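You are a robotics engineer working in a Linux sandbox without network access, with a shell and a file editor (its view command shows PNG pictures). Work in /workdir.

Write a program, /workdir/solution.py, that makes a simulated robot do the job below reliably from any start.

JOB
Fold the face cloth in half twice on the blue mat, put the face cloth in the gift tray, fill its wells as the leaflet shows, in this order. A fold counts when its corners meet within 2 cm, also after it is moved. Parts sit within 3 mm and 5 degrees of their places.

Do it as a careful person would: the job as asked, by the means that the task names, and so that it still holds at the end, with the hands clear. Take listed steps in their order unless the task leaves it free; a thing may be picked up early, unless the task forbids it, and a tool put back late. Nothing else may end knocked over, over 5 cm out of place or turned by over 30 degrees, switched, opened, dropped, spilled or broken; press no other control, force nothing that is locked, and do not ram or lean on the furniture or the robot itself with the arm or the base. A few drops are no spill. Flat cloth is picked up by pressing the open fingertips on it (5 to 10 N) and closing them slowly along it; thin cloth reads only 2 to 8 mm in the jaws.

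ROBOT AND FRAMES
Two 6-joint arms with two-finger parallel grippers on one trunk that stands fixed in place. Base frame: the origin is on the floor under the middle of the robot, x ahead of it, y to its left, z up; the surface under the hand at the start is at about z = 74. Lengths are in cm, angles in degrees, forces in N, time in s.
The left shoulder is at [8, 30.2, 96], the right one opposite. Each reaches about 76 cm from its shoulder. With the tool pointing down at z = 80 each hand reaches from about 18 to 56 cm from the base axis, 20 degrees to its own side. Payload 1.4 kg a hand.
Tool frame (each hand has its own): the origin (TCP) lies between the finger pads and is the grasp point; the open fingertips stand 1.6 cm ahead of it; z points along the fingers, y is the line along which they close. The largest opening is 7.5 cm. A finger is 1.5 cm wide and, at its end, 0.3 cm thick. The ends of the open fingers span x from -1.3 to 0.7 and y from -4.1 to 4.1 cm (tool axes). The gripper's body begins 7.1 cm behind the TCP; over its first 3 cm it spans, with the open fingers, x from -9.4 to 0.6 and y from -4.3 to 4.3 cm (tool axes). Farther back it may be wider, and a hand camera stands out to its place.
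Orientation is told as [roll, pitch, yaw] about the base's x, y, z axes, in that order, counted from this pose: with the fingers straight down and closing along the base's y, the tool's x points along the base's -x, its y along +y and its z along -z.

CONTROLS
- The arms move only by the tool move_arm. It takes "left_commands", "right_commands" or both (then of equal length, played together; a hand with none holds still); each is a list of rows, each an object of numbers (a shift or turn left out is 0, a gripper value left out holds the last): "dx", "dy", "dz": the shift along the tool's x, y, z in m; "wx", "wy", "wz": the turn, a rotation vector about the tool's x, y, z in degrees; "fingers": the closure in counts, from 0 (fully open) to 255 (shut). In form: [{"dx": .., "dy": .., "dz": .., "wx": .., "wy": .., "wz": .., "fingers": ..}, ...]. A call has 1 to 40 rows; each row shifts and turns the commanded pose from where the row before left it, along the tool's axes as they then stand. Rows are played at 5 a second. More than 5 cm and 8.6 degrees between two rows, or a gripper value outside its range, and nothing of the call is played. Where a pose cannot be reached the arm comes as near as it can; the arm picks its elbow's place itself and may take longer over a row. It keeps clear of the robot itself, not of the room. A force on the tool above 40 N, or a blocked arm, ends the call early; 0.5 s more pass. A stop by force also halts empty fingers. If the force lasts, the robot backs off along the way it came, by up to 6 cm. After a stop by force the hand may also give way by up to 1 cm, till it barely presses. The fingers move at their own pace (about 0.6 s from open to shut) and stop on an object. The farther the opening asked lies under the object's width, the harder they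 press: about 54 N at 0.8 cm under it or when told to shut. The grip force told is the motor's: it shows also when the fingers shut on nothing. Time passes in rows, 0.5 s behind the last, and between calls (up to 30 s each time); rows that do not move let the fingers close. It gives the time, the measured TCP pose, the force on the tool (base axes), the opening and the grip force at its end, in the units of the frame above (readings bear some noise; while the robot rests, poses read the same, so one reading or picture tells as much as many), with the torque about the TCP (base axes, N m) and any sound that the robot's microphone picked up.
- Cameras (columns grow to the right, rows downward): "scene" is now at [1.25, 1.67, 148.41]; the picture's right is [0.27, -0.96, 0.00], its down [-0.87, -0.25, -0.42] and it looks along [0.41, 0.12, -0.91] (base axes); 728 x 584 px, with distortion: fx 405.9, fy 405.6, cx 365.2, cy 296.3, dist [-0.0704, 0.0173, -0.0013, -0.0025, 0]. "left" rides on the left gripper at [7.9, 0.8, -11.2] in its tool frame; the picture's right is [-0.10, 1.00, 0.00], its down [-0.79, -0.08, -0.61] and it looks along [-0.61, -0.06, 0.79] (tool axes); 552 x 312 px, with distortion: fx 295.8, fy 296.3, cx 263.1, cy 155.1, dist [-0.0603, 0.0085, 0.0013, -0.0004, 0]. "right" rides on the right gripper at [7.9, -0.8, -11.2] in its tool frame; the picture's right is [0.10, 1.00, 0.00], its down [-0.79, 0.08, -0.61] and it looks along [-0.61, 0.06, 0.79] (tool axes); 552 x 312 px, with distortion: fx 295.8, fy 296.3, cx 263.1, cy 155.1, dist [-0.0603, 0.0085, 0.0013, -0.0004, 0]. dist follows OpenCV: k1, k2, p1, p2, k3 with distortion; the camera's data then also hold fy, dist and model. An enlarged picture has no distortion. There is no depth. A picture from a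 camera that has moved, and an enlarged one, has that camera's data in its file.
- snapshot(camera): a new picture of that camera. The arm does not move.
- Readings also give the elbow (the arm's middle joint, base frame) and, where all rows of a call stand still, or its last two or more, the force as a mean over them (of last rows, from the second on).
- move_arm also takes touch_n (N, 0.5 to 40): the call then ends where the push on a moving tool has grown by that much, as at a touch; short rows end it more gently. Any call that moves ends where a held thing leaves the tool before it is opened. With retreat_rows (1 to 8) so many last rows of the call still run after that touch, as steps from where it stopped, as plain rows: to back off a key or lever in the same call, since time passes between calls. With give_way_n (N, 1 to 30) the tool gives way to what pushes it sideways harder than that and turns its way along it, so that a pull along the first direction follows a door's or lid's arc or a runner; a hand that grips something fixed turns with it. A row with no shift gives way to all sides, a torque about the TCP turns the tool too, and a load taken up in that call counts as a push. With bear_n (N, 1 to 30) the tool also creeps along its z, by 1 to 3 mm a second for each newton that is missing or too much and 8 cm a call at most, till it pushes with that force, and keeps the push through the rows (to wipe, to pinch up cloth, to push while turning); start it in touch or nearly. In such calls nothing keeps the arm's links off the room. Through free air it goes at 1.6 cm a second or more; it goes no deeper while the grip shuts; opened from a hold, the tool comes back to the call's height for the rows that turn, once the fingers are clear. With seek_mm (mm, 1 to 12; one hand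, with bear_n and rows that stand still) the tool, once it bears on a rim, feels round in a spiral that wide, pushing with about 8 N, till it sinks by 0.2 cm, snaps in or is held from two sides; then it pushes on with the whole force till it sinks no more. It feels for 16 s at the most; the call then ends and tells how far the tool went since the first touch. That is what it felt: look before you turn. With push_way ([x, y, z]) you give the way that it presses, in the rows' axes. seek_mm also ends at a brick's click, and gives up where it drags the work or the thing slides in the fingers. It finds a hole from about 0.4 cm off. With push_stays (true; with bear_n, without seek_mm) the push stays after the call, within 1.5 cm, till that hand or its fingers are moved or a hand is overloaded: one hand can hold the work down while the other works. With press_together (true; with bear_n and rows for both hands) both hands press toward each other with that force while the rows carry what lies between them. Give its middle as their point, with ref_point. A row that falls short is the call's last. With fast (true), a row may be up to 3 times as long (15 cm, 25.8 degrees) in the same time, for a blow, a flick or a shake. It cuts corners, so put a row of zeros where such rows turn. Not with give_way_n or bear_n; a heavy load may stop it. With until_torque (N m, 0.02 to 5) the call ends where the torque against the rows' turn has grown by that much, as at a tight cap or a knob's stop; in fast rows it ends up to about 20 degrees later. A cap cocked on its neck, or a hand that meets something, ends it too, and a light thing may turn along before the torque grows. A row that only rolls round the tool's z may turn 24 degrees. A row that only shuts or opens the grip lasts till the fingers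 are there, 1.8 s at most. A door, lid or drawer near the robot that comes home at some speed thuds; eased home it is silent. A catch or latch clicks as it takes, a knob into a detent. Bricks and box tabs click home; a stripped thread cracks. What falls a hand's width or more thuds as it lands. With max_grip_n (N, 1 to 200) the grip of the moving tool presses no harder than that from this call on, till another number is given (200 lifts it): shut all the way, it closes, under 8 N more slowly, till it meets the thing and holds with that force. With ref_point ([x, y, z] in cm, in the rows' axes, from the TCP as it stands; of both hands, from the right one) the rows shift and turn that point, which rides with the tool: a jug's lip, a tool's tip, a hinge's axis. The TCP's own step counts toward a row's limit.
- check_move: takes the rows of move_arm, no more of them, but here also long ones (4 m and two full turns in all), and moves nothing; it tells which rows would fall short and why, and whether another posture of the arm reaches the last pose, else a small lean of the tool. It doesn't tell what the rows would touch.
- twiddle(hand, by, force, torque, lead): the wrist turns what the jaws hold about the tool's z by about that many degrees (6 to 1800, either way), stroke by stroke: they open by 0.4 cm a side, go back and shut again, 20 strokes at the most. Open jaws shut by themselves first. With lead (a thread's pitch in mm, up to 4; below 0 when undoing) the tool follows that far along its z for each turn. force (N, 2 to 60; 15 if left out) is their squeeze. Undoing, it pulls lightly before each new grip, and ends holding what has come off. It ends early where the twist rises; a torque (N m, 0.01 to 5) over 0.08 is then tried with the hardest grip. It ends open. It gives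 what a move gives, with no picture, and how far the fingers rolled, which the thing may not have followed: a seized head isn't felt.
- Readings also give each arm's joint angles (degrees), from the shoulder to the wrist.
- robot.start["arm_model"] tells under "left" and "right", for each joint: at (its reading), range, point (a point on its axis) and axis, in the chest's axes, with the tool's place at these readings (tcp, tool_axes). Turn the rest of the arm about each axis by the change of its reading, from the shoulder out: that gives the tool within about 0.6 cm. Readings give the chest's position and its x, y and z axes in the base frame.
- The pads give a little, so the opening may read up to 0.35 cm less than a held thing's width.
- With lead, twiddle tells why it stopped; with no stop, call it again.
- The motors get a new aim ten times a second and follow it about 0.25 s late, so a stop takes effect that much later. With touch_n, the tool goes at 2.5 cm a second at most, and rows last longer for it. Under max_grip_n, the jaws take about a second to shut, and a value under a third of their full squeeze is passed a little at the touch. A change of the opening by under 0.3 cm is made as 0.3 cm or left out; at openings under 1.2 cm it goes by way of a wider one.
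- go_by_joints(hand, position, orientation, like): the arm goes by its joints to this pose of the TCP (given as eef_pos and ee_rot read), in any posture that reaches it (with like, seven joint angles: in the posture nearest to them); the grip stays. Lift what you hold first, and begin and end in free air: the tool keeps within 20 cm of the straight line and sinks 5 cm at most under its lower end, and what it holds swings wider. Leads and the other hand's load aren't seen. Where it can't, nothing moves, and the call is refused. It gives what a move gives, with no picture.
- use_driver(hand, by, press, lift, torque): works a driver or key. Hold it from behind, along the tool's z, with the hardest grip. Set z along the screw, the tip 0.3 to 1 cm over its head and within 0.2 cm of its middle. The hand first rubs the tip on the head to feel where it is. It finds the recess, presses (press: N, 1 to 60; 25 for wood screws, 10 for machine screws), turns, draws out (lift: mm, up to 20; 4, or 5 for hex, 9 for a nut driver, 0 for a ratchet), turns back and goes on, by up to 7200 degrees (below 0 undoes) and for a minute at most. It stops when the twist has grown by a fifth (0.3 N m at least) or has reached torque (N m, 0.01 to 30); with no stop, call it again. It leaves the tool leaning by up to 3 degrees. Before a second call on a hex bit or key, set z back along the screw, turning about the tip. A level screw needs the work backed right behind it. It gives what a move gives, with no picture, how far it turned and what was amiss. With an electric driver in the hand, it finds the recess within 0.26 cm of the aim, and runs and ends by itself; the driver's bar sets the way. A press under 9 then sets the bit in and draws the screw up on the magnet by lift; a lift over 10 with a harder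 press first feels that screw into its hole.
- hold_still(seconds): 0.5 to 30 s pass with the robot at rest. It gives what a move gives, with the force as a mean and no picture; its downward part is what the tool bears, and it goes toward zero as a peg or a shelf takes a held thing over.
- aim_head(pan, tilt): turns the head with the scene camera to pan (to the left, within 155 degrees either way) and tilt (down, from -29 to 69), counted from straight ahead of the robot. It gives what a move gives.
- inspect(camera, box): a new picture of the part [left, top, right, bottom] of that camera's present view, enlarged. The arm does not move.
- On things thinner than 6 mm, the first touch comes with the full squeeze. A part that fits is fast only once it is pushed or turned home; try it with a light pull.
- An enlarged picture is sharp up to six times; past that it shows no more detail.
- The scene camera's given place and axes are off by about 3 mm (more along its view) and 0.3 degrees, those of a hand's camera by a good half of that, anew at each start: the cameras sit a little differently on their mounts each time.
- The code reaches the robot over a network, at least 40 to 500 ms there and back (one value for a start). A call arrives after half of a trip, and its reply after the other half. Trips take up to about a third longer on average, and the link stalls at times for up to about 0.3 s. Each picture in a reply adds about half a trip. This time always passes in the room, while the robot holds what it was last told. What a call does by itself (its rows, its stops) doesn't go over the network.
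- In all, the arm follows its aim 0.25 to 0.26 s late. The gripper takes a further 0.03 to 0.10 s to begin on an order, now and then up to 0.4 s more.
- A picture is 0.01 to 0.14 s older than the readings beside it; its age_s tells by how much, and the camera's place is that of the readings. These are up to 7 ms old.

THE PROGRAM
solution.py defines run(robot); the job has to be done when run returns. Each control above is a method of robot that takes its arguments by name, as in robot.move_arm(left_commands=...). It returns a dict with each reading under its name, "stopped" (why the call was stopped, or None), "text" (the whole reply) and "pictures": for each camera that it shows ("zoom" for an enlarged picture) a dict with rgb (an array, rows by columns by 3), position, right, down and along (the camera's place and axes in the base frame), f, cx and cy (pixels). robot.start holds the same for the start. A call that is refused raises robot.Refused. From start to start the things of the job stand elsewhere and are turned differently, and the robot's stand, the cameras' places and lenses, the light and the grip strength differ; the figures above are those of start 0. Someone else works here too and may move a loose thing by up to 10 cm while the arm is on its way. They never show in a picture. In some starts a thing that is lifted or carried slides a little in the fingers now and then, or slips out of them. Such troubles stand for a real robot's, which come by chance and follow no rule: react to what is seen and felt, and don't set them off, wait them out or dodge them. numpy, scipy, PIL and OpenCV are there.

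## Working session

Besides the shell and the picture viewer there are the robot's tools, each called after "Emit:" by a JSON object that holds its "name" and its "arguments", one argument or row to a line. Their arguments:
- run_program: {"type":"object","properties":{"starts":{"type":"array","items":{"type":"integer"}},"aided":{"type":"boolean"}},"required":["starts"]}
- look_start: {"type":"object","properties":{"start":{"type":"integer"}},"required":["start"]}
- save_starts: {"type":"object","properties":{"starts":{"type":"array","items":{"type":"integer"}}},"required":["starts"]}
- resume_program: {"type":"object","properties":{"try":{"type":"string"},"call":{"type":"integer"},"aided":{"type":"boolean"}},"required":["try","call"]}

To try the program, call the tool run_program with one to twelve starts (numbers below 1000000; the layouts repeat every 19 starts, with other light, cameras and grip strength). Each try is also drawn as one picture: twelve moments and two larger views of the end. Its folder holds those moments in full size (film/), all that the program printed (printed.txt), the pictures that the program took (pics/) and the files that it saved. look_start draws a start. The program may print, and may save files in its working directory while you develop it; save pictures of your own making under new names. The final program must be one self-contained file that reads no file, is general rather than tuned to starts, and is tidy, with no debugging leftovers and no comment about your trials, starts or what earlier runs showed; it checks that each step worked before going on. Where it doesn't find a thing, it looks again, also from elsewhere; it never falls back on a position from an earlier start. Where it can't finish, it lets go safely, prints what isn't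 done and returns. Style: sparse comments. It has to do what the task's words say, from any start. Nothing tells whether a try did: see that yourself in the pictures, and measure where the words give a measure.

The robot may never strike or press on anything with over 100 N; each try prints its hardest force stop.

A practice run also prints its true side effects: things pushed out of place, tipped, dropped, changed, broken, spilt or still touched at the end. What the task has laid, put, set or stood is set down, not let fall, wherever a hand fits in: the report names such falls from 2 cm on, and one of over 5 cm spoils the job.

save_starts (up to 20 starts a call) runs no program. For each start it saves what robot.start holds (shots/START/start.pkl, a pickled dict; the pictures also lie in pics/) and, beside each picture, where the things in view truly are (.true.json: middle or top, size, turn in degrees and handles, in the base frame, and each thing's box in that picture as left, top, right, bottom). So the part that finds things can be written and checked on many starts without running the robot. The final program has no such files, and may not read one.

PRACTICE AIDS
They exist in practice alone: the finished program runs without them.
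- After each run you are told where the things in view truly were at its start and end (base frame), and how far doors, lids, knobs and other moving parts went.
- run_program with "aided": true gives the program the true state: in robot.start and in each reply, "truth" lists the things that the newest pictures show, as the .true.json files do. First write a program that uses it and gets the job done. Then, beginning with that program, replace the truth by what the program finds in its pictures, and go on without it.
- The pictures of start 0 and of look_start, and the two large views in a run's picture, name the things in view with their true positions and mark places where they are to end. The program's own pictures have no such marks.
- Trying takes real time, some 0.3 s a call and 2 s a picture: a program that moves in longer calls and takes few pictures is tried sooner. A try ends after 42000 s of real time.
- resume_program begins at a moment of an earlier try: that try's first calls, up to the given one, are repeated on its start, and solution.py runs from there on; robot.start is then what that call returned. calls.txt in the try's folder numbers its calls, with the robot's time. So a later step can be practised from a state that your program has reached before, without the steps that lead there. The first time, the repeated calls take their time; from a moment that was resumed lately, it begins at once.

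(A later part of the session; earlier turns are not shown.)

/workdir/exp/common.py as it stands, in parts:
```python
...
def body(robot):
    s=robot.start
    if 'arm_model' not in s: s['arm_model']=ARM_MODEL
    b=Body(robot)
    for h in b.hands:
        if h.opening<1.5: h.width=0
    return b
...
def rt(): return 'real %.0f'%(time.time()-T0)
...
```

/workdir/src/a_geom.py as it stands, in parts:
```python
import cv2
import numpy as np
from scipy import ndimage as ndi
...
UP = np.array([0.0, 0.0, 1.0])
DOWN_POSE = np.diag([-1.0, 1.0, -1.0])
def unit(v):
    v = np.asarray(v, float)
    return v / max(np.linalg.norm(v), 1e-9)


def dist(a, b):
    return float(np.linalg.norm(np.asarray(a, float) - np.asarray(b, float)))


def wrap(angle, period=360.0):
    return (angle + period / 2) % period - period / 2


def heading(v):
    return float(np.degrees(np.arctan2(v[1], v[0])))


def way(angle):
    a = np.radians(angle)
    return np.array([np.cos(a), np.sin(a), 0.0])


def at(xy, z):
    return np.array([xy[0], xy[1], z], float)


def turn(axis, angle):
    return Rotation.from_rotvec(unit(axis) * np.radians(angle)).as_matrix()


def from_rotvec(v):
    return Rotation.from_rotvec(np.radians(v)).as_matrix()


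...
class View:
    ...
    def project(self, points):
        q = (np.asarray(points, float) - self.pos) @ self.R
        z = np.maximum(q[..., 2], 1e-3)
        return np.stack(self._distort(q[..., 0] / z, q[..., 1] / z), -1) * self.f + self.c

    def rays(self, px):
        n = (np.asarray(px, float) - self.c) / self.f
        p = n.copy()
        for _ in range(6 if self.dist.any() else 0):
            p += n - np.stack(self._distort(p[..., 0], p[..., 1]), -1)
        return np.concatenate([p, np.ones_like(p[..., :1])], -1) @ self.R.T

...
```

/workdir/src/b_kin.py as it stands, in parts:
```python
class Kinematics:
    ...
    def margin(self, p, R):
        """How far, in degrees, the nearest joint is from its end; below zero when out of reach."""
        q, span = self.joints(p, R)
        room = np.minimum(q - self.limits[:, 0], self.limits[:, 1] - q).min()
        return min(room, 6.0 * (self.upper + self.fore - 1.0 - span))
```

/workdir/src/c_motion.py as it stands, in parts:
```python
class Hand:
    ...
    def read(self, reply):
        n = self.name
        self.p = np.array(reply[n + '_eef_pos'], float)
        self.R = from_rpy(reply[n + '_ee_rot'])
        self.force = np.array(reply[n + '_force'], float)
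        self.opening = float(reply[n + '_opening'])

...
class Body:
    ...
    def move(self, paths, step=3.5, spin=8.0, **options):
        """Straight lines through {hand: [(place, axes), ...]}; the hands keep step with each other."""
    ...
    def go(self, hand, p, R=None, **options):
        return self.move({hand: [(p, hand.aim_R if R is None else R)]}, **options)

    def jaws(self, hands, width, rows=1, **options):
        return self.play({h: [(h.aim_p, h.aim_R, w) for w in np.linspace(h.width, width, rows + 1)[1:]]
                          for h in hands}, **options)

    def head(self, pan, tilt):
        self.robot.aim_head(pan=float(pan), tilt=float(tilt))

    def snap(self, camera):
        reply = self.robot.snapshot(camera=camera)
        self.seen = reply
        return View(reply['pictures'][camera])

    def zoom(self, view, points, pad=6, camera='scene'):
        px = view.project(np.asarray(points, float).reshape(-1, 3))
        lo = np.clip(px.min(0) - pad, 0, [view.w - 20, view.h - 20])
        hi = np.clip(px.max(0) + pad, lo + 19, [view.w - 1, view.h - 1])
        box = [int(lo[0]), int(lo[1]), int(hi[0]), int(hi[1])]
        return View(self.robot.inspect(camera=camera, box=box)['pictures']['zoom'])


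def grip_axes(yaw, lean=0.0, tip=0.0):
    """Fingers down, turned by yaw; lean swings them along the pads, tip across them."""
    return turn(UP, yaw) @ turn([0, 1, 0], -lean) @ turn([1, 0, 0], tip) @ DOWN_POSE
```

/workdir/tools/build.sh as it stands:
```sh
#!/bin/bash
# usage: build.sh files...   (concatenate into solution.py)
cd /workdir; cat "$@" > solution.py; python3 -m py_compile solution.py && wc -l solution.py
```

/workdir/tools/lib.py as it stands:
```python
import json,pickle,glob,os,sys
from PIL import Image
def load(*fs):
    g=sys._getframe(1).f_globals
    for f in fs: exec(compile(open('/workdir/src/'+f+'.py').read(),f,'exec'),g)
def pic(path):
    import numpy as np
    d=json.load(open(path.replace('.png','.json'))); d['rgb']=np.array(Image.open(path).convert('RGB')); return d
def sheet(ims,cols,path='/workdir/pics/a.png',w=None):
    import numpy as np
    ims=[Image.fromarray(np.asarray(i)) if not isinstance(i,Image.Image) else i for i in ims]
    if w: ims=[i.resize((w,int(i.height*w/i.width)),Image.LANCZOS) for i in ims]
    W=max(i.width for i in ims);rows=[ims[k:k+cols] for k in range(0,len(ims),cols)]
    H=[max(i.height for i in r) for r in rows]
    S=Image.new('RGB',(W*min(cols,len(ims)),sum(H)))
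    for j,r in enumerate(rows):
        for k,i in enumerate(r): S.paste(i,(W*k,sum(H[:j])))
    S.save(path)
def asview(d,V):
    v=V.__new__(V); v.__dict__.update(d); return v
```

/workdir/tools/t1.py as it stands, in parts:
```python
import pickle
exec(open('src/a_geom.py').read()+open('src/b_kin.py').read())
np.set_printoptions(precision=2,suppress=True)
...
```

View /workdir/pics/a.png

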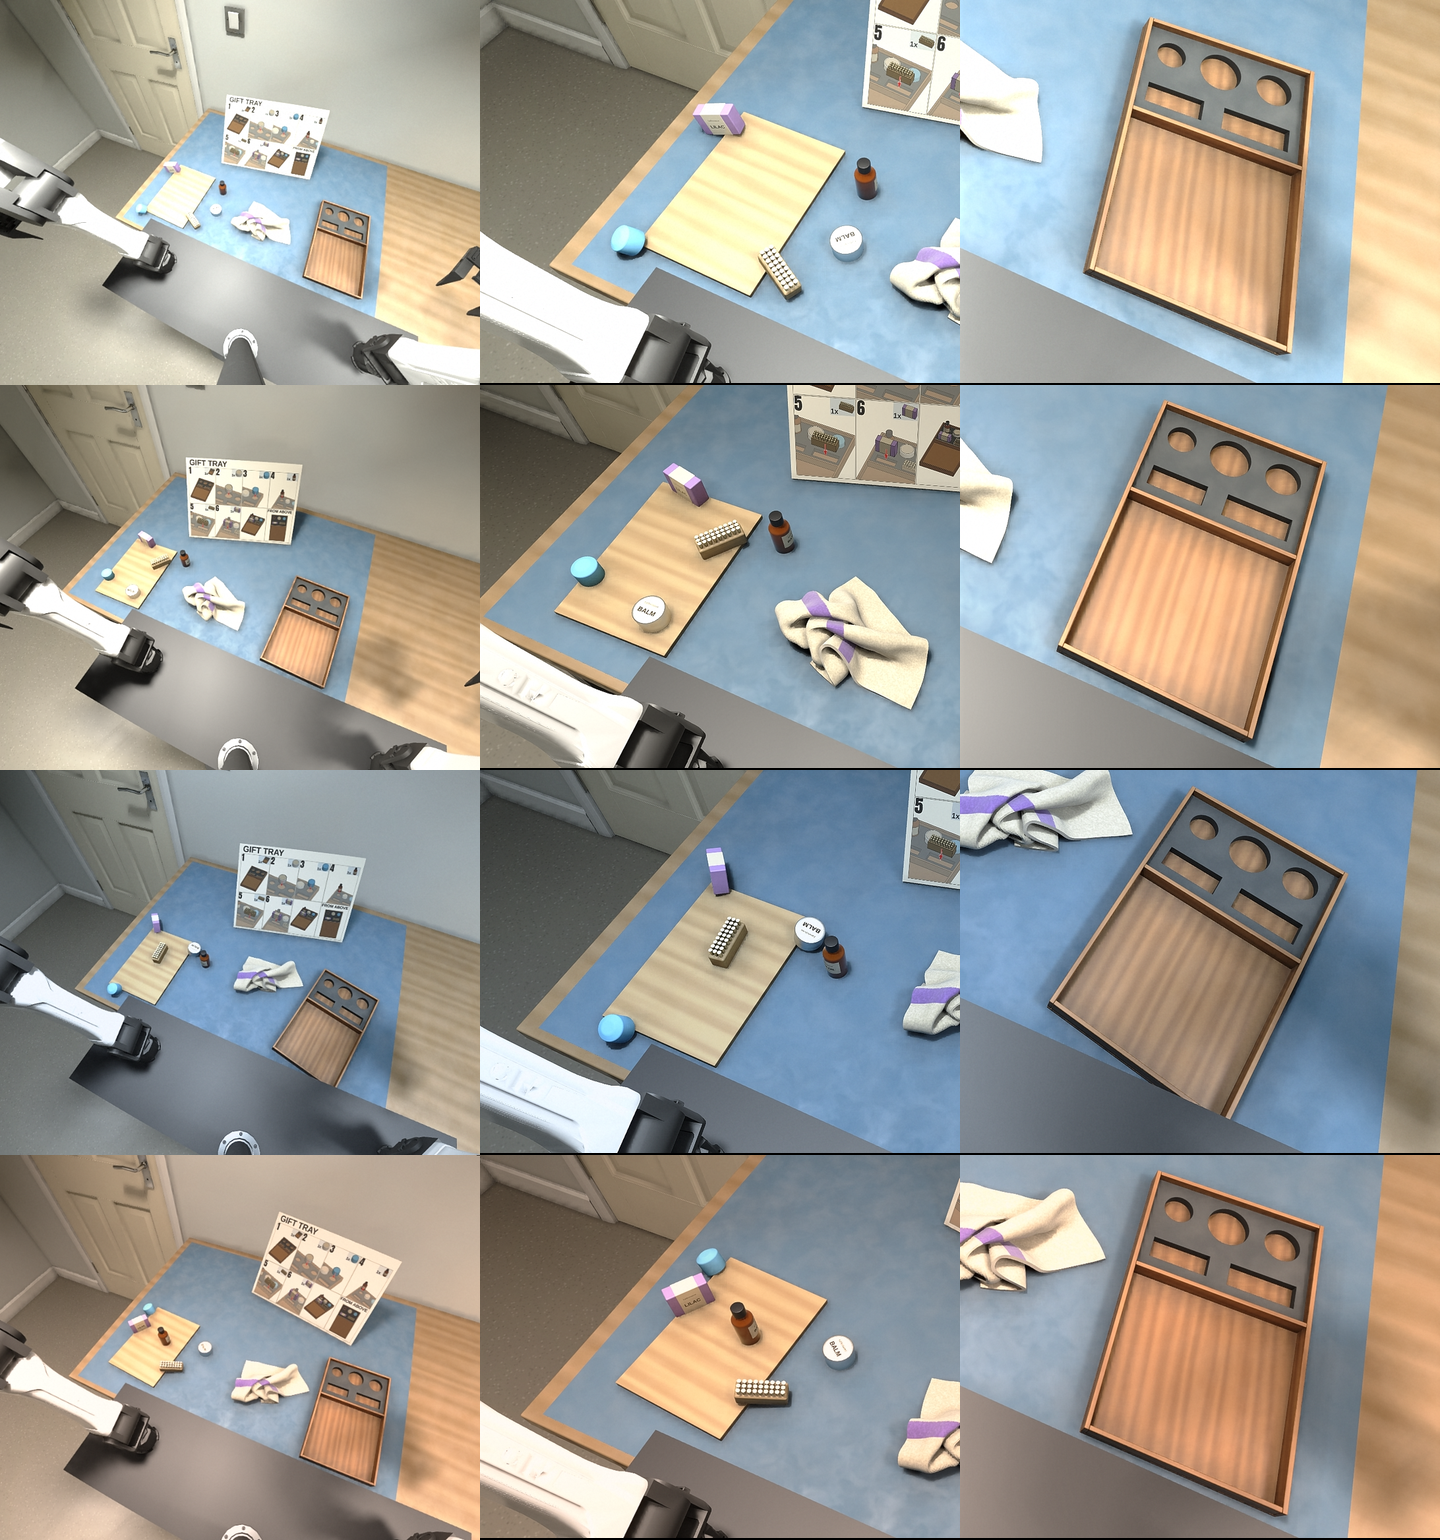

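```bash
cd /workdir && python3 - <<'E'
import re
s=open('src/c_motion.py').read()
s=s.replace('''    def jaws(self''','''    def sweep(self, goals, **options):
        """Swings {hand: (place, axes)} round the arms' bases, so that no joint passes its end on the way."""
        return self.move({h: h.kin.arc((h.aim_p, h.aim_R), goal) for h, goal in goals.items()}, **options)

    def jaws(self''')
open('src/c_motion.py','w').write(s)
s=open('src/b_kin.py').read()
s+='''
    def polar(self, p, R):
        az = heading(p[:2] - self.base)
        z = turn(UP, -az) @ R[:, 2]
        swing = unit(np.cross(-UP, z)) * np.degrees(np.arccos(np.clip(-z[2], -1, 1)))
        twist = heading(from_rotvec(-swing) @ turn(UP, -az) @ -R[:, 0])
        return np.array([az, dist(p[:2], self.base), p[2], twist, *swing])

    def pose(self, polar):
        az, r, z, twist = polar[:4]
        return at(self.base, z) + way(az) * r, turn(UP, az) @ from_rotvec(polar[4:]) @ turn(UP, twist) @ DOWN_POSE

    def arc(self, start, goal):
        a, b = self.polar(*start), self.polar(*goal)
        n = 1 + int(max(abs(b[0] - a[0]) / 15, abs(b[3] - a[3]) / 40))
        return [self.pose(a + (b - a) * i / n) for i in range(1, n + 1)]
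'''
open('src/b_kin.py','w').write(s)
E
cat > exp/e6.py <<'E'

def run(robot):
    b=body(robot);L,R=b.hands
    park={L:L.kin.pose(np.array([102,33,99,0,0,0,0.])),R:R.kin.pose(np.array([-35,24,98,0,0,0,0.]))}
    b.sweep(park,step=4.5)
    b.head(24,58);sc=b.snap('scene');T=b.seen['truth']+robot.start['truth']
    get=lambda n:[t for t in T if t['name']==n and 'centre' in t][0]
    tr=get('gift tray');c=np.array(tr['centre']);u=way(tr['yaw']+90);bd=np.array(get('goods board')['centre'])
    out={'truth':T,'scene':sc.__dict__,'model':robot.start['arm_model'],'looks':[]}
    out['tray']=b.zoom(sc,[c+[x*16,y*13,0] for x in(-1,1) for y in(-1,1)],pad=8).__dict__
    out['board']=b.zoom(sc,[bd+[x*12,y*15,0] for x in(-1,1) for y in(-1,1)],pad=8).__dict__
    g=np.random.default_rng(1)
    for h,tgt,n,name in((R,c+u*7,13,'tray'),(L,c+u*7,6,'tray'),(L,bd,7,'board')):
        poses=[]
        for _ in range(20000):
            yaw,lean,tip=g.uniform(-180,180),g.uniform(-10,40),g.uniform(-25,25)*(g.random()<.5)
            Rr=grip_axes(yaw,lean,tip);d=g.uniform(20,36)+(6 if name=='board' else 0)
            cam=tgt-Rr@unit([-.72,0,.69])*d;p=cam-Rr@[7.9,0,-11.2]
            if p[2]<(82 if name=='tray' else 86) or p[0]>52 or (p[0]<25 and p[2]<96) or cam[0]<20 or h.kin.margin(p,Rr)<6: continue
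            poses.append((p,Rr))
            if len(poses)==n: break
        poses.sort(key=lambda q:h.kin.polar(*q)[3])
        for p,Rr in poses:
            b.go(h,at(h.aim_p,max(h.aim_p[2],88)))
            b.sweep({h:(at(p,max(p[2],88)),Rr)},step=4.5);b.go(h,p,Rr)
            v=b.snap(h.name);r=b.last
            out['looks'].append((h.name,name,v.__dict__,h.p.copy(),h.R.copy(),r[h.name+'_joint angles'],h.aim_p.copy(),h.aim_R.copy(),h.force.copy()))
        if name=='board' or h is R:
            b.go(h,at(h.aim_p,max(h.aim_p[2],92)));b.sweep({h:park[h]},step=4.5)
    pickle.dump(out,open('cal.pkl','wb'));print(rt(),len(out['looks']))
E
tools/build.sh src/a_geom.py src/b_kin.py src/c_motion.py exp/common.py exp/e6.py
```

```text
358 solution.py
```

Emit:
{"name": "run_program", "arguments": {
  "starts": [21,29,45,27,31,37],
  "aided": true
}}

```text
start 21: the program ran to its end; ended at 159 s after 113 calls; force stops 0; side effects: none; picture: runs/013_start21/film.png
truly, at the start (base frame, cm): face cloth middle [37.6, 26.1, 76.2], its own corners [[39.1, 33.0, 74.3], [32.2, 25.8, 74.3], [38.3, 12.5, 74.8], [45.4, 33.9, 74.4]], 33% lying open; blue mat top [52.2, 32.0, 74.0], turned 90.0 degrees; gift tray top [26.8, 0.9, 74.5], turned 96.0 degrees; gift tray middle [33.3, 1.6, 75.4], turned -84.0 degrees; bath oil bottle middle [38.3, 64.3, 78.7], turned 126.0 degrees; balm tin middle [34.3, 51.0, 75.4], turned 40.0 degrees; bath fizzer middle [30.9, 69.9, 76.5], turned 87.0 degrees; lilac soap middle [42.8, 74.5, 77.2], turned -133.0 degrees; nail brush middle [28.9, 59.2, 76.6], turned 22.0 degrees; goods board middle [33.5, 64.6, 74.4], turned -85.0 degrees
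truly, at the end (base frame, cm): face cloth middle [37.6, 26.1, 76.2], its own corners [[39.1, 33.0, 74.3], [32.2, 25.8, 74.3], [38.3, 12.5, 74.8], [45.4, 33.9, 74.4]], 33% lying open; blue mat top [52.2, 32.0, 74.0], turned 90.0 degrees; gift tray top [26.8, 0.9, 74.5], turned 96.0 degrees; gift tray middle [33.3, 1.6, 75.4], turned -84.0 degrees; bath oil bottle middle [38.3, 64.3, 78.7], turned 126.0 degrees; balm tin middle [34.3, 51.0, 75.4], turned 40.0 degrees; bath fizzer middle [30.9, 69.9, 76.5], turned 87.0 degrees; lilac soap middle [42.8, 74.5, 77.2], turned -133.0 degrees; nail brush middle [28.9, 59.2, 76.6], turned 22.0 degrees; teal t-shirt middle [37.2, -69.0, 76.2], its own corners (two of the hem, then the upper outer ends) [[32.1, -71.3, 74.3], [37.6, -68.4, 74.2], [40.4, -75.2, 74.1], [32.8, -57.5, 74.1]], the middle of its top edge [41.7, -65.5, 74.2], 22% lying open; goods board middle [33.5, 64.6, 74.4], turned -85.0 degrees
real 414 26

start 29: the program ran to its end; ended at 120 s after 113 calls; force stops 0; side effects: none; picture: runs/013_start29/film.png
truly, at the start (base frame, cm): face cloth middle [41.5, 27.1, 76.3], its own corners [[46.2, 32.0, 74.3], [37.2, 29.1, 74.3], [36.1, 14.2, 74.3], [51.7, 30.0, 74.4]], 31% lying open; blue mat top [62.2, 27.0, 74.0], turned 90.0 degrees; gift tray top [40.9, -1.0, 74.5], turned 73.0 degrees; gift tray middle [47.1, -3.0, 75.4], turned -107.0 degrees; bath oil bottle middle [43.0, 58.2, 78.7], turned -131.0 degrees; balm tin middle [35.7, 51.4, 76.3], turned -60.0 degrees; bath fizzer middle [42.0, 64.5, 76.5], turned 114.0 degrees; lilac soap middle [49.3, 65.7, 77.2], turned 178.0 degrees; nail brush middle [44.5, 48.3, 76.4], turned 105.0 degrees; goods board middle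 [43.5, 59.6, 74.4], turned -91.0 degrees
truly, at the end (base frame, cm): face cloth middle [41.5, 27.1, 76.3], its own corners [[46.2, 32.0, 74.3], [37.2, 29.1, 74.3], [36.1, 14.2, 74.3], [51.7, 30.0, 74.4]], 31% lying open; blue mat top [62.2, 27.0, 74.0], turned 90.0 degrees; gift tray top [40.9, -1.0, 74.5], turned 73.0 degrees; gift tray middle [47.1, -3.0, 75.4], turned -107.0 degrees; bath oil bottle middle [43.0, 58.2, 78.7], turned -131.0 degrees; balm tin middle [35.7, 51.4, 76.3], turned -60.0 degrees; bath fizzer middle [42.0, 64.5, 76.5], turned 114.0 degrees; lilac soap middle [49.3, 65.7, 77.2], turned 178.0 degrees; nail brush middle [44.5, 48.3, 76.4], turned 105.0 degrees; teal t-shirt middle [47.2, -74.0, 76.2], its own corners (two of the hem, then the upper outer ends) [[42.1, -76.3, 74.3], [47.6, -73.4, 74.2], [50.4, -80.2, 74.1], [42.8, -62.5, 74.1]], the middle of its top edge [51.7, -70.5, 74.2], 22% lying open
real 311 26

start 45: the program ran to its end; ended at 104 s after 113 calls; force stops 0; side effects: none; picture: runs/013_start45/film.png
truly, at the start (base frame, cm): face cloth middle [35.1, 10.2, 76.2], its own corners [[35.1, 17.6, 74.3], [30.1, 9.0, 74.3], [39.6, -3.3, 74.3], [41.7, 18.8, 74.4]], 33% lying open; blue mat top [52.2, 17.0, 74.0], turned 90.0 degrees; gift tray top [29.7, -16.2, 74.5], turned 91.0 degrees; gift tray middle [36.2, -16.1, 75.4], turned -89.0 degrees; bath oil bottle middle [37.0, 46.6, 78.7], turned 50.0 degrees; balm tin middle [39.7, 32.8, 75.4], turned -127.0 degrees; bath fizzer middle [46.6, 59.9, 76.1], turned 124.0 degrees; lilac soap middle [38.8, 58.1, 77.2], turned -35.0 degrees; nail brush middle [29.2, 39.3, 76.4], turned 116.0 degrees; goods board middle [35.3, 49.9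, 74.4], turned -94.0 degrees
truly, at the end (base frame, cm): face cloth middle [35.1, 10.2, 76.2], its own corners [[35.1, 17.6, 74.3], [30.1, 9.0, 74.3], [39.6, -3.3, 74.3], [41.7, 18.8, 74.4]], 33% lying open; blue mat top [52.2, 17.0, 74.0], turned 90.0 degrees; gift tray top [29.7, -16.2, 74.5], turned 91.0 degrees; gift tray middle [36.2, -16.1, 75.4], turned -89.0 degrees; bath oil bottle middle [37.0, 46.6, 78.7], turned 50.0 degrees; balm tin middle [39.7, 32.8, 75.4], turned -127.0 degrees; bath fizzer middle [46.6, 59.9, 76.1], turned 124.0 degrees; lilac soap middle [38.8, 58.1, 77.2], turned -35.0 degrees; nail brush middle [29.2, 39.3, 76.4], turned 116.0 degrees; goods board middle [35.3, 49.9, 74.4], turned -94.0 degrees
real 284 26

start 27: the program ran to its end; ended at 146 s after 113 calls; force stops 0; side effects: none; picture: runs/013_start27/film.png
truly, at the start (base frame, cm): face cloth middle [34.2, 9.8, 76.2], its own corners [[36.8, 16.9, 74.8], [28.9, 10.5, 74.3], [31.7, -4.2, 74.3], [43.5, 15.4, 74.4]], 33% lying open; blue mat top [52.2, 12.0, 74.0], turned 90.0 degrees; gift tray top [32.2, -21.6, 74.5], turned 91.0 degrees; gift tray middle [38.7, -21.5, 75.4], turned -89.0 degrees; bath oil bottle middle [42.5, 29.4, 77.8], turned 71.0 degrees; balm tin middle [32.7, 27.6, 75.4], turned 137.0 degrees; bath fizzer middle [20.2, 55.8, 76.2], turned -132.0 degrees; lilac soap middle [43.4, 55.9, 77.0], turned -76.0 degrees; nail brush middle [24.9, 33.7, 76.3], turned -118.0 degrees; goods board middle [34.1, 45.4, 74.4], turned -91.0 degrees
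truly, at the end (base frame, cm): face cloth middle [34.2, 9.8, 76.2], its own corners [[36.8, 16.9, 74.8], [28.9, 10.5, 74.3], [31.7, -4.2, 74.3], [43.5, 15.4, 74.4]], 33% lying open; blue mat top [52.2, 12.0, 74.0], turned 90.0 degrees; gift tray top [32.2, -21.6, 74.5], turned 91.0 degrees; gift tray middle [38.7, -21.5, 75.4], turned -89.0 degrees; bath oil bottle middle [42.5, 29.4, 77.8], turned 71.0 degrees; balm tin middle [32.7, 27.6, 75.4], turned 137.0 degrees; bath fizzer middle [20.2, 55.8, 76.2], turned -132.0 degrees; lilac soap middle [43.4, 55.9, 77.0], turned -76.0 degrees; nail brush middle [24.9, 33.7, 76.3], turned -118.0 degrees; goods board middle [34.1, 45.4, 74.4], turned -91.0 degrees
real 377 26

start 31: the program ran to its end; ended at 135 s after 113 calls; force stops 0; side effects: none; picture: runs/013_start31/film.png
truly, at the start (base frame, cm): face cloth middle [40.4, 30.4, 76.3], its own corners [[40.1, 38.1, 74.3], [35.7, 29.2, 74.3], [44.3, 16.9, 74.3], [46.4, 39.0, 74.5]], 31% lying open; blue mat top [62.2, 32.0, 74.0], turned 90.0 degrees; gift tray top [36.2, 0.3, 74.5], turned 95.0 degrees; gift tray middle [42.7, 0.8, 75.4], turned -85.0 degrees; bath oil bottle middle [53.3, 60.9, 78.7], turned 32.0 degrees; balm tin middle [53.8, 47.2, 75.4], turned -156.0 degrees; bath fizzer middle [31.9, 69.5, 76.1], turned -31.0 degrees; lilac soap middle [45.7, 70.8, 77.2], turned 24.0 degrees; nail brush middle [40.9, 48.1, 75.7], turned -12.0 degrees; goods board middle [47.0, 66.5, 74.4], turned -83.0 degrees
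truly, at the end (base frame, cm): face cloth middle [40.4, 30.4, 76.3], its own corners [[40.1, 38.1, 74.3], [35.7, 29.2, 74.3], [44.3, 16.9, 74.3], [46.4, 39.0, 74.5]], 31% lying open; blue mat top [62.2, 32.0, 74.0], turned 90.0 degrees; gift tray top [36.2, 0.3, 74.5], turned 95.0 degrees; gift tray middle [42.7, 0.8, 75.4], turned -85.0 degrees; bath oil bottle middle [53.3, 60.9, 78.7], turned 32.0 degrees; balm tin middle [53.8, 47.2, 75.4], turned -156.0 degrees; bath fizzer middle [31.9, 69.5, 76.1], turned -31.0 degrees; lilac soap middle [45.7, 70.8, 77.2], turned 24.0 degrees; nail brush middle [40.9, 48.1, 75.7], turned -12.0 degrees; teal t-shirt middle [47.2, -69.0, 76.2], its own corners (two of the hem, then the upper outer ends) [[42.1, -71.3, 74.3], [47.6, -68.4, 74.2], [50.4, -75.2, 74.1], [42.8, -57.5, 74.1]], the middle of its top edge [51.7, -65.5, 74.2], 22% lying open
real 353 26

start 37: the program ran to its end; ended at 120 s after 113 calls; force stops 0; side effects: none; picture: runs/013_start37/film.png
truly, at the start (base frame, cm): face cloth middle [42.5, 12.4, 76.4], its own corners [[42.9, 20.1, 74.4], [38.2, 11.6, 74.3], [45.6, -1.2, 74.3], [49.3, 20.3, 74.4]], 31% lying open; blue mat top [52.2, 17.0, 74.0], turned 90.0 degrees; gift tray top [29.3, -10.7, 74.5], turned 77.0 degrees; gift tray middle [35.6, -12.1, 75.4], turned -103.0 degrees; bath oil bottle middle [40.2, 32.9, 77.8], turned -117.0 degrees; balm tin middle [43.2, 39.1, 75.9], turned 92.0 degrees; bath fizzer middle [18.3, 55.4, 76.1], turned 65.0 degrees; lilac soap middle [47.5, 58.2, 77.0], turned -136.0 degrees; nail brush middle [36.6, 49.2, 76.6], turned 7.0 degrees; goods board middle [33.0, 50.0, 74.4], turned -90.0 degrees
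truly, at the end (base frame, cm): face cloth middle [42.5, 12.4, 76.4], its own corners [[42.9, 20.1, 74.4], [38.2, 11.6, 74.3], [45.6, -1.2, 74.3], [49.3, 20.3, 74.4]], 31% lying open; blue mat top [52.2, 17.0, 74.0], turned 90.0 degrees; gift tray top [29.3, -10.7, 74.5], turned 77.0 degrees; gift tray middle [35.6, -12.1, 75.4], turned -103.0 degrees; bath oil bottle middle [40.2, 32.9, 77.8], turned -117.0 degrees; balm tin middle [43.2, 39.1, 75.9], turned 92.0 degrees; bath fizzer middle [18.3, 55.4, 76.1], turned 65.0 degrees; lilac soap middle [47.5, 58.2, 77.0], turned -136.0 degrees; nail brush middle [36.6, 49.2, 76.6], turned 7.0 degrees; goods board middle [33.0, 50.0, 74.4], turned -90.0 degrees
real 321 26
```

```bash
cd /workdir && for n in 21 29 45 27 31 37; do cp runs/013_start$n/cal.pkl data/cal$n.pkl; done
cat > src/d_wood.py <<'E'


MAT_Z = 74.0


def rectangle(half, centre=(0, 0)):
    return np.array([[-1, -1], [1, -1], [1, 1], [-1, 1]]) * np.array(half, float) + centre


def circle(radius, centre=(0, 0), n=24):
    a = np.linspace(0, 2 * np.pi, n, endpoint=False)
    return np.c_[np.cos(a), np.sin(a)] * radius + centre


def along(polygon, gap=0.6):
    """Points on an anticlockwise polygon's sides, with the outward normals."""
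    points, normals = [], []
    for a, b in zip(polygon, np.roll(polygon, -1, 0)):
        n = max(1, int(dist(a, b) / gap))
        points.append(a + (b - a) * ((np.arange(n) + 0.5) / n)[:, None])
        normals.append(np.tile(unit([b[1] - a[1], a[0] - b[0]]), (n, 1)))
    return np.vstack(points), np.vstack(normals)


def outside_by(polygon, points):
    """How far points lie outside an anticlockwise convex polygon; below zero within."""
    sides = np.roll(polygon, -1, 0) - polygon
    sides = sides / np.maximum(np.linalg.norm(sides, axis=1), 1e-9)[:, None]
    d = np.asarray(points, float)[..., None, :2] - polygon
    return (d[..., 0] * sides[:, 1] - d[..., 1] * sides[:, 0]).max(-1)


def sample(image, px):
    px = np.asarray(px, np.float32)
    flat = px.reshape(-1, px.shape[-2], 2)
    out = cv2.remap(image, flat[..., 0], flat[..., 1], cv2.INTER_LINEAR, borderMode=cv2.BORDER_REPLICATE)
    return out.reshape(px.shape[:-1] + image.shape[2:])


def woodiness(view, blur):
    r, b = view.rgb[..., 0].astype(np.float32), view.rgb[..., 2].astype(np.float32)
    return cv2.GaussianBlur(r - b, (0, 0), blur) / (cv2.GaussianBlur(r + b, (0, 0), 2 + 2 * blur) + 40)


class Wooden:
    """A wooden thing on the mat, known by the edges where its wood ends."""

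    def __init__(self, pose):
        self.pose = np.array(pose, float)

    def world(self, points, pose=None):
        x, y, yaw = self.pose if pose is None else pose
        return np.asarray(points, float) @ turn(UP, yaw).T + [x, y, MAT_Z]

    def local(self, points):
        return (np.asarray(points, float) - [*self.pose[:2], MAT_Z]) @ turn(UP, self.pose[2])

    def footprint(self):
        return self.world(np.c_[self.OUTLINE, np.zeros(4)])[:, :2]

    def box(self):
        return np.vstack([self.world(np.c_[self.OUTLINE, np.full(4, z)]) for z in (0, self.HEIGHT)])

    def edges(self, eye):
        """The edges seen from eye, in own axes, each with the way out of the wood."""
        p, n = along(self.OUTLINE, 0.9)
        facing = ((eye[:2] - p) * n).sum(1) > 0
        return np.c_[p, np.where(facing, 0, self.HEIGHT)], np.c_[n, np.zeros(len(n))]


class Board(Wooden):
    OUTLINE, HEIGHT = rectangle((9.5, 13.5)), 0.9


class Tray(Wooden):
    """x points from the cloth's compartment to the wells."""
    OUTLINE, HEIGHT, FLOOR, FOAM = rectangle((16.5, 10.0)), 2.8, 0.5, 1.6
    COMPARTMENT = np.array([-6.5, 0.0, FLOOR])
    INLAY = rectangle((6.2, 9.4), (9.7, 0))
    WELLS = {'tin': circle(2.45, (12.73, 0.15)), 'fizzer': circle(2.05, (12.73, -6.2)),
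             'bottle': circle(1.75, (12.73, 6.2)), 'brush': rectangle((1.45, 3.75), (6.56, -4.7)),
             'soap': rectangle((1.35, 3.35), (6.56, 4.78))}

    def well(self, name):
        return self.world(at(self.WELLS[name].mean(0), self.FLOOR))

    def edges(self, eye):
        def through(points, z):
            return eye[:2] + (points[:, :2] - eye[:2]) * (z - eye[2]) / (points[:, 2:] - eye[2])
        found = [super().edges(eye)]
        for hole, low, high, sign in [(w, self.FLOOR, self.FOAM, 1) for w in self.WELLS.values()] + [
                (self.INLAY, self.FOAM, self.HEIGHT, -1)]:
            p, n = along(hole)
            for z, other in ((low, high), (high, low)):
                q = np.c_[p, np.full(len(p), z)]
                seen = outside_by(hole, through(q, other)) < -0.03
                if sign > 0:
                    seen &= outside_by(self.INLAY, through(q, self.HEIGHT)) < -0.15
                found.append((q[seen], np.c_[sign * n, np.zeros(len(n))][seen]))
        return np.vstack([f[0] for f in found]), np.vstack([f[1] for f in found])


def edge_normals(view, points, outward):
    px = view.project(points)
    t = view.project(points + 0.01 * np.cross(UP, outward)) - px
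    n = np.c_[-t[:, 1], t[:, 0]] / np.maximum(np.linalg.norm(t, axis=1), 1e-9)[:, None]
    return px, n


def edge_hits(view, image, points, outward, reach, hidden=None):
    """Where the wood truly ends near each edge point: pixels, normals, and which were found."""
    px, n = edge_normals(view, points, outward)
    s = np.arange(-reach - 1, reach + 1.01, 0.5)
    fall = -np.gradient(sample(image, px[:, None] + n[:, None] * s[:, None]), axis=1)
    k = (fall * (1 - 0.3 * (s / s[-1]) ** 2))[:, 1:-1].argmax(1) + 1
    a, b, c = (fall[np.arange(len(k)), k + i] for i in (-1, 0, 1))
    shift = 0.5 * (a - c) / np.minimum(a - 2 * b + c, -1e-9)
    hit = px + n * (s[k] + 0.5 * np.clip(shift, -1, 1))[:, None]
    seen = view.holds(points, 4)
    if hidden is not None:
        seen &= sample(hidden, px[None])[0] == 0
    return hit, n, seen & (b > 0.011) & (abs(shift) < 1), seen


def contrast(image, px, n, gap):
    return np.clip(sample(image, px - gap * n) - sample(image, px + gap * n), -0.12, 0.12)


def search_wooden(view, kind):
    """The best pose for such a thing anywhere on the table."""
    cell, low = 0.5, np.array([5.0, -55.0])
    x, y = np.meshgrid(low[0] + cell * np.arange(160), low[1] + cell * np.arange(300), indexing='ij')
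    wood = woodiness(view, 0.8)
    plan = sample(wood, view.project(np.stack([x, y, np.full_like(x, MAT_Z + kind.HEIGHT / 2)], -1)))
    p, n = kind([0, 0, 0]).edges(np.array([0, 0, 1e3]))
    slopes = [np.clip(-4 * np.gradient(cv2.GaussianBlur(plan, (0, 0), 1), axis=a), -0.15, 0.15) for a in (0, 1)]
    best = (-np.inf, None)
    for yaw in range(-180, 180, 3) if kind is Tray else range(-90, 90, 3):
        R = turn(UP, yaw)
        cells = np.round((p @ R.T)[:, :2] / cell).astype(int) + 42
        score = 0
        for a in (0, 1):
            kernel = np.zeros((85, 85), np.float32)
            np.add.at(kernel, tuple(cells.T), (n @ R.T)[:, a])
            score = score + cv2.filter2D(slopes[a], -1, kernel, borderType=cv2.BORDER_CONSTANT)
        i = np.unravel_index(score.argmax(), score.shape)
        best = max(best, (float(score[i]), (x[i], y[i], yaw)))
    return kind(best[1])


def fit_wooden(view, thing, reaches):
    """Moves the thing onto its edges in the picture; gives the share of them that was found."""
    image = woodiness(view, 0.8)
    for reach in reaches:
        p, n = thing.edges(thing.local(view.pos))
        hit, normal, ok, seen = edge_hits(view, image, thing.world(p), n @ turn(UP, thing.pose[2]).T, reach)
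        if ok.sum() < 20:
            return 0.0

        def misses(pose):
            return ((view.project(thing.world(p[ok], pose)) - hit[ok]) * normal[ok]).sum(1)
        thing.pose = least_squares(misses, thing.pose, loss='cauchy', f_scale=max(1, reach / 4)).x
    return (abs(misses(thing.pose)) < 2.5).sum() / len(p)


def place_camera(view, things, hidden, spread, prior):
    """The turn and shift of a camera that lays the things' edges on its picture, with their covariance."""
    parts = [(t, *t.edges(t.local(view.pos))) for t in things]
    p = np.vstack([t.world(q) for t, q, _ in parts])
    n = np.vstack([m @ turn(UP, t.pose[2]).T for t, _, m in parts])
    keep = view.holds(p, -30)
    p, n = p[keep], n[keep]
    if len(p) < 40:
        return None
    soft, sharp = woodiness(view, 2.0), woodiness(view, 0.8)
    normal = edge_normals(view, p, n)[1]
    steps = np.arange(-spread, spread + 0.01, 1.25)
    turns = np.stack(np.meshgrid(steps, steps, steps), -1).reshape(-1, 3)
    px = view.project((p - view.pos) @ from_rotvec(turns) + view.pos)
    gain = contrast(soft, px, normal, 4) * (sample(hidden, px) == 0)
    x = np.r_[turns[gain.sum(1).argmax()], 0, 0, 0]
    for reach in (12, 8, 5, 3, 2):
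        hit, normal, ok, seen = edge_hits(view.shifted(x), sharp, p, n, reach, hidden)
        if ok.sum() < 30:
            return None

        def misses(x):
            return np.r_[((view.shifted(x).project(p[ok]) - hit[ok]) * normal[ok]).sum(1), x / prior]
        fit = least_squares(misses, x, loss='cauchy', f_scale=max(0.7, reach / 4), max_nfev=25)
        x = fit.x
    good = abs(fit.fun[:-6]) < 1.2
    return x, np.linalg.inv(fit.jac.T @ fit.jac + 1e-6 * np.eye(6)), good.sum(), good.sum() / seen.sum()
E
python3 - <<'E'
s=open('/workdir/src/a_geom.py').read()
s=s.replace('''    def rays(self''','''    def holds(self, points, margin=0):
        px = self.project(points)
        ahead = (np.asarray(points, float) - self.pos) @ self.R[:, 2] > 2
        return ahead & (px >= margin).all(-1) & (px < [self.w - margin, self.h - margin]).all(-1)

    def shifted(self, x):
        """The same picture, with the camera turned by x[:3] and shifted by x[3:]."""
        view = copy.copy(self)
        view.R, view.pos = from_rotvec(x[:3]) @ self.R, self.pos + x[3:]
        return view

    def rays(self''').replace('import cv2\n','import copy\n\nimport cv2\n')
open('/workdir/src/a_geom.py','w').write(s)
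E
cat > tools/t5.py <<'E'
import sys,time; sys.path.insert(0,'tools')
from lib import *
load('a_geom','d_wood'); np.set_printoptions(precision=2,suppress=True,linewidth=200)
def T(d,n,k='centre'): return [t for t in d['truth'] if t['name']==n and k in t][0]
for n in range(19):
    d=pickle.load(open(f'data/survey{n}.pkl','rb')); v=asview(d['scene'],View);o=[];t0=time.time()
    for kind,name,z,off in((Tray,'gift tray','gift tray',90),(Board,'goods board','goods',90)):
        w=search_wooden(v,kind);s0=fit_wooden(v,w,(4,3,2));p0=w.pose.copy();s=fit_wooden(asview(d[z],View),w,(8,5,3))
        t=T(d,name);e=w.pose-[*t['centre'][:2],t['yaw']+off];e[2]=wrap(e[2],360 if kind is Tray else 180)
        o+=[e,'%.2f %.2f'%(s0,s)]
    print(n,*o,'%.1f'%(time.time()-t0))
E
python3 tools/t5.py
```

```text
0 [ 0.05  0.4  -0.19] 0.98 0.98 [ -0.     0.41 -89.93] 0.85 0.82 1.3
1 [ 0.39 -0.24  0.28] 0.97 0.91 [ 0.37 -0.26 89.85] 0.88 0.75 1.3
2 [-0.13 -0.15  0.17] 0.91 0.91 [-0.   -0.34 89.96] 0.93 0.91 1.2
3 [  -0.01    0.19 -179.79] 0.36 0.38 [ 0.28  0.44 89.94] 0.89 0.85 1.3
4 [ 0.24 -0.3  -0.28] 0.95 0.86 [  0.63   0.33 -89.96] 0.89 0.83 1.2
5 [ -0.3   -0.58 179.94] 0.34 0.38 [-0.27 -0.73 89.69] 0.91 0.87 1.2
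6 [   0.84    0.17 -179.93] 0.32 0.33 [ -0.18   0.22 -89.59] 0.91 0.80 0.9
7 [ 0.07 -0.29 -0.07] 0.95 0.93 [ -0.31  -0.13 -89.72] 0.88 0.81 1.0
8 [0.21 0.07 0.06] 0.99 0.99 [  0.48   0.42 -89.87] 0.91 0.91 1.0
9 [  0.24  -0.05 179.67] 0.32 0.37 [ 0.52  0.3  89.79] 0.91 0.89 1.0
10 [ -0.4   -0.05 179.82] 0.37 0.39 [ -0.51  -0.1  -89.08] 0.88 0.83 1.0
11 [  2.96  -0.52 179.4 ] 0.27 0.28 [ 0.2  -0.47 89.87] 0.85 0.82 1.1
12 [ 0.17  0.01 -0.44] 0.97 0.93 [ 0.53  0.43 89.56] 0.93 0.89 1.0
13 [ 0.26 -0.07  0.8 ] 0.98 0.85 [ -0.27   0.05 -89.09] 0.91 0.87 1.3
14 [-0.39  0.33  0.5 ] 0.96 0.99 [ -0.32   0.54 -89.73] 0.93 0.81 1.3
15 [   0.54    0.86 -179.78] 0.35 0.31 [ -0.32   0.9  -90.  ] 0.91 0.85 1.3
16 [ 0.1  -0.07 -0.05] 0.91 0.92 [ 0.35 -0.41 89.44] 0.71 0.67 1.2
17 [ -0.6   0.1 179.7] 0.30 0.28 [-0.22 -0.02 89.89] 0.94 0.94 1.2
18 [  -0.31    0.37 -179.84] 0.31 0.34 [ -0.35   0.47 -89.93] 0.86 0.87 1.4
```

```bash
cd /workdir && python3 - <<'E'
s=open('/workdir/src/d_wood.py').read()
s=s.replace('''    best = (-np.inf, None)
    for yaw in range(-180, 180, 3) if kind is Tray else range(-90, 90, 3):''','''    found = []
    for yaw in range(-90, 90, 3):''')
s=s.replace('''        best = max(best, (float(score[i]), (x[i], y[i], yaw)))
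    return kind(best[1])
''','''        found.append((float(score[i]), x[i], y[i], yaw))
    tries = [kind([px, py, yaw + flip]) for _, px, py, yaw in sorted(found)[-3:] for flip in (0, 180)]
    return max(tries, key=lambda thing: fit_wooden(view, thing, (5, 3, 2)))
''')
open('/workdir/src/d_wood.py','w').write(s)
E
sed -i "s/'goods',90/'goods',0/" tools/t5.py; python3 tools/t5.py | cut -c1-100 | awk '{printf "%s | ", $0} NR%2==0{print ""}'
cat > /tmp/v.py <<'E'
import sys; sys.path.insert(0,'tools')
from lib import *
load('a_geom')
ims=[]
for n in (21,27):
    d=pickle.load(open(f'data/cal{n}.pkl','rb'))
    ims+= [d['looks'][i][2]['rgb'] for i in (0,5,10,14,20,24)]
sheet(ims,3,w=480)
E
python3 /tmp/v.py
```

```text
0 [ 0.05  0.4  -0.19] 0.99 0.98 [0.   0.41 0.11] 0.85 0.82 1.3 | 1 [ 0.39 -0.24  0.28] 0.97 0.91 [ 0.37 -0.24 -0.17] 0.88 0.76 1.1 | 
2 [-0.13 -0.15  0.17] 0.91 0.91 [-0.   -0.34  0.02] 0.93 0.87 1.0 | 3 [0.02 0.19 0.22] 0.95 0.98 [ 0.27  0.43 -0.03] 0.88 0.86 1.5 | 
4 [ 0.24 -0.3  -0.28] 0.93 0.86 [0.63 0.33 0.06] 0.87 0.84 1.2 | 5 [-0.27 -0.58 -0.02] 0.96 0.99 [-0.27 -0.72 -0.33] 0.91 0.89 1.1 | 
6 [-0.01  0.33  0.11] 0.93 0.98 [-0.18  0.23  0.35] 0.91 0.81 0.9 | 7 [ 0.07 -0.29 -0.07] 0.94 0.93 [-0.3  -0.12  0.21] 0.87 0.80 1.0 | 
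8 [0.21 0.07 0.06] 0.99 0.99 [0.48 0.42 0.12] 0.90 0.91 0.9 | 9 [ 0.3  -0.05 -0.25] 0.97 0.96 [ 0.52  0.3  -0.21] 0.91 0.89 0.9 | 
10 [-0.36 -0.03 -0.09] 0.98 0.98 [-0.51 -0.09  0.9 ] 0.86 0.83 0.9 | 11 [ 0.04 -0.4  -0.49] 0.91 0.91 [ 0.19 -0.48 -0.15] 0.85 0.81 0.9 | 
12 [ 0.17  0.01 -0.45] 0.95 0.93 [ 0.53  0.43 -0.41] 0.92 0.87 0.9 | 13 [ 0.26 -0.07  0.8 ] 0.97 0.85 [-0.27  0.06  0.91] 0.91 0.89 0.9 | 
14 [-0.39  0.33  0.5 ] 0.97 0.99 [-0.32  0.54  0.26] 0.93 0.81 1.0 | 15 [-0.16  0.88  0.28] 0.93 0.98 [-0.32  0.9   0.01] 0.92 0.85 0.9 | 
16 [ 0.1  -0.07 -0.04] 0.91 0.92 [ 0.34 -0.43 -0.63] 0.71 0.66 0.9 | 17 [-0.48  0.08 -0.23] 0.92 0.91 [-0.22 -0.02 -0.12] 0.94 0.93 0.9 | 
18 [-0.24  0.37  0.21] 0.96 0.97 [-0.34  0.47  0.06] 0.84 0.86 1.0 | 
```

View /workdir/pics/a.png

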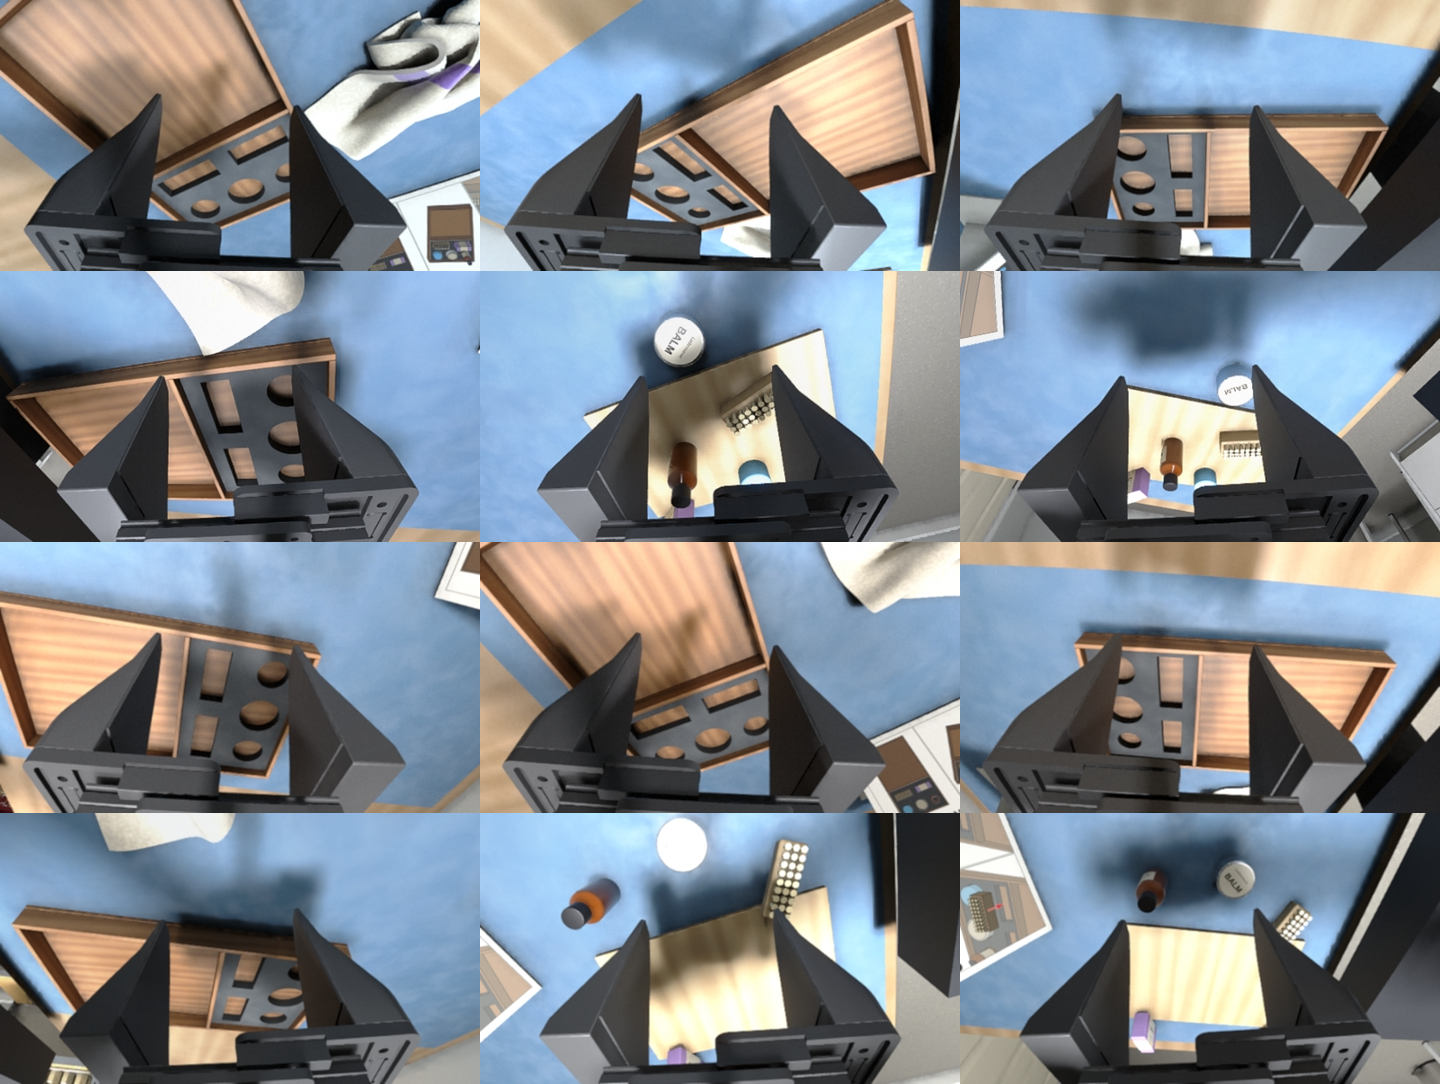

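```bash
cd /workdir && cat > /tmp/m.py <<'E'
import sys; sys.path.insert(0,'tools')
from lib import *
load('a_geom')
def parts(w):
    out=[]
    for s in(-1,1):
        out.append(np.array([[x,s*(w/2+y),z] for xs,ys,z in(((-.6,.3),(-.05,.35),1.65),((-2.6,.5),(-.05,.7),-1.2),((-7,.7),(-.05,2.7),-4.3),((-9,.7),(-.05,2.7),-7.2)) for x in xs for y in ys]))
    out.append(np.array([[x,y,z] for x in(-9.4,.8) for y in(-4.4,4.4) for z in(-5.6,-8)]))
    return out
ims=[]
for n in (21,27):
    d=pickle.load(open(f'data/cal{n}.pkl','rb'))
    for i in (3,24):
        h,_,v,p,R,*_=d['looks'][i];v=asview(v,View)
        im=np.median([l[2]['rgb'] for l in d['looks'] if l[0]==h],0).astype('u1')
        im=cv2.resize((255*(im/255.)**.6).astype('u1'),None,fx=1.3,fy=1.3)
        for q in parts(7.5):
            cv2.polylines(im,[cv2.convexHull((v.project(q@R.T+p)*1.3).astype('i4'))],True,(255,0,0),1)
        ims.append(im);print(h,(R.T@(v.pos-p)).round(2),v.f,v.c)
sheet(ims,2)
E
python3 /tmp/m.py
```

```text
right [  7.94  -0.73 -11.21] [295.8 296.3] [263.1 155.1]
left [  7.82   0.76 -11.27] [295.8 296.3] [263.1 155.1]
right [  7.97  -0.81 -11.2 ] [295.8 296.3] [263.1 155.1]
left [  7.88   0.76 -11.31] [295.8 296.3] [263.1 155.1]
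```

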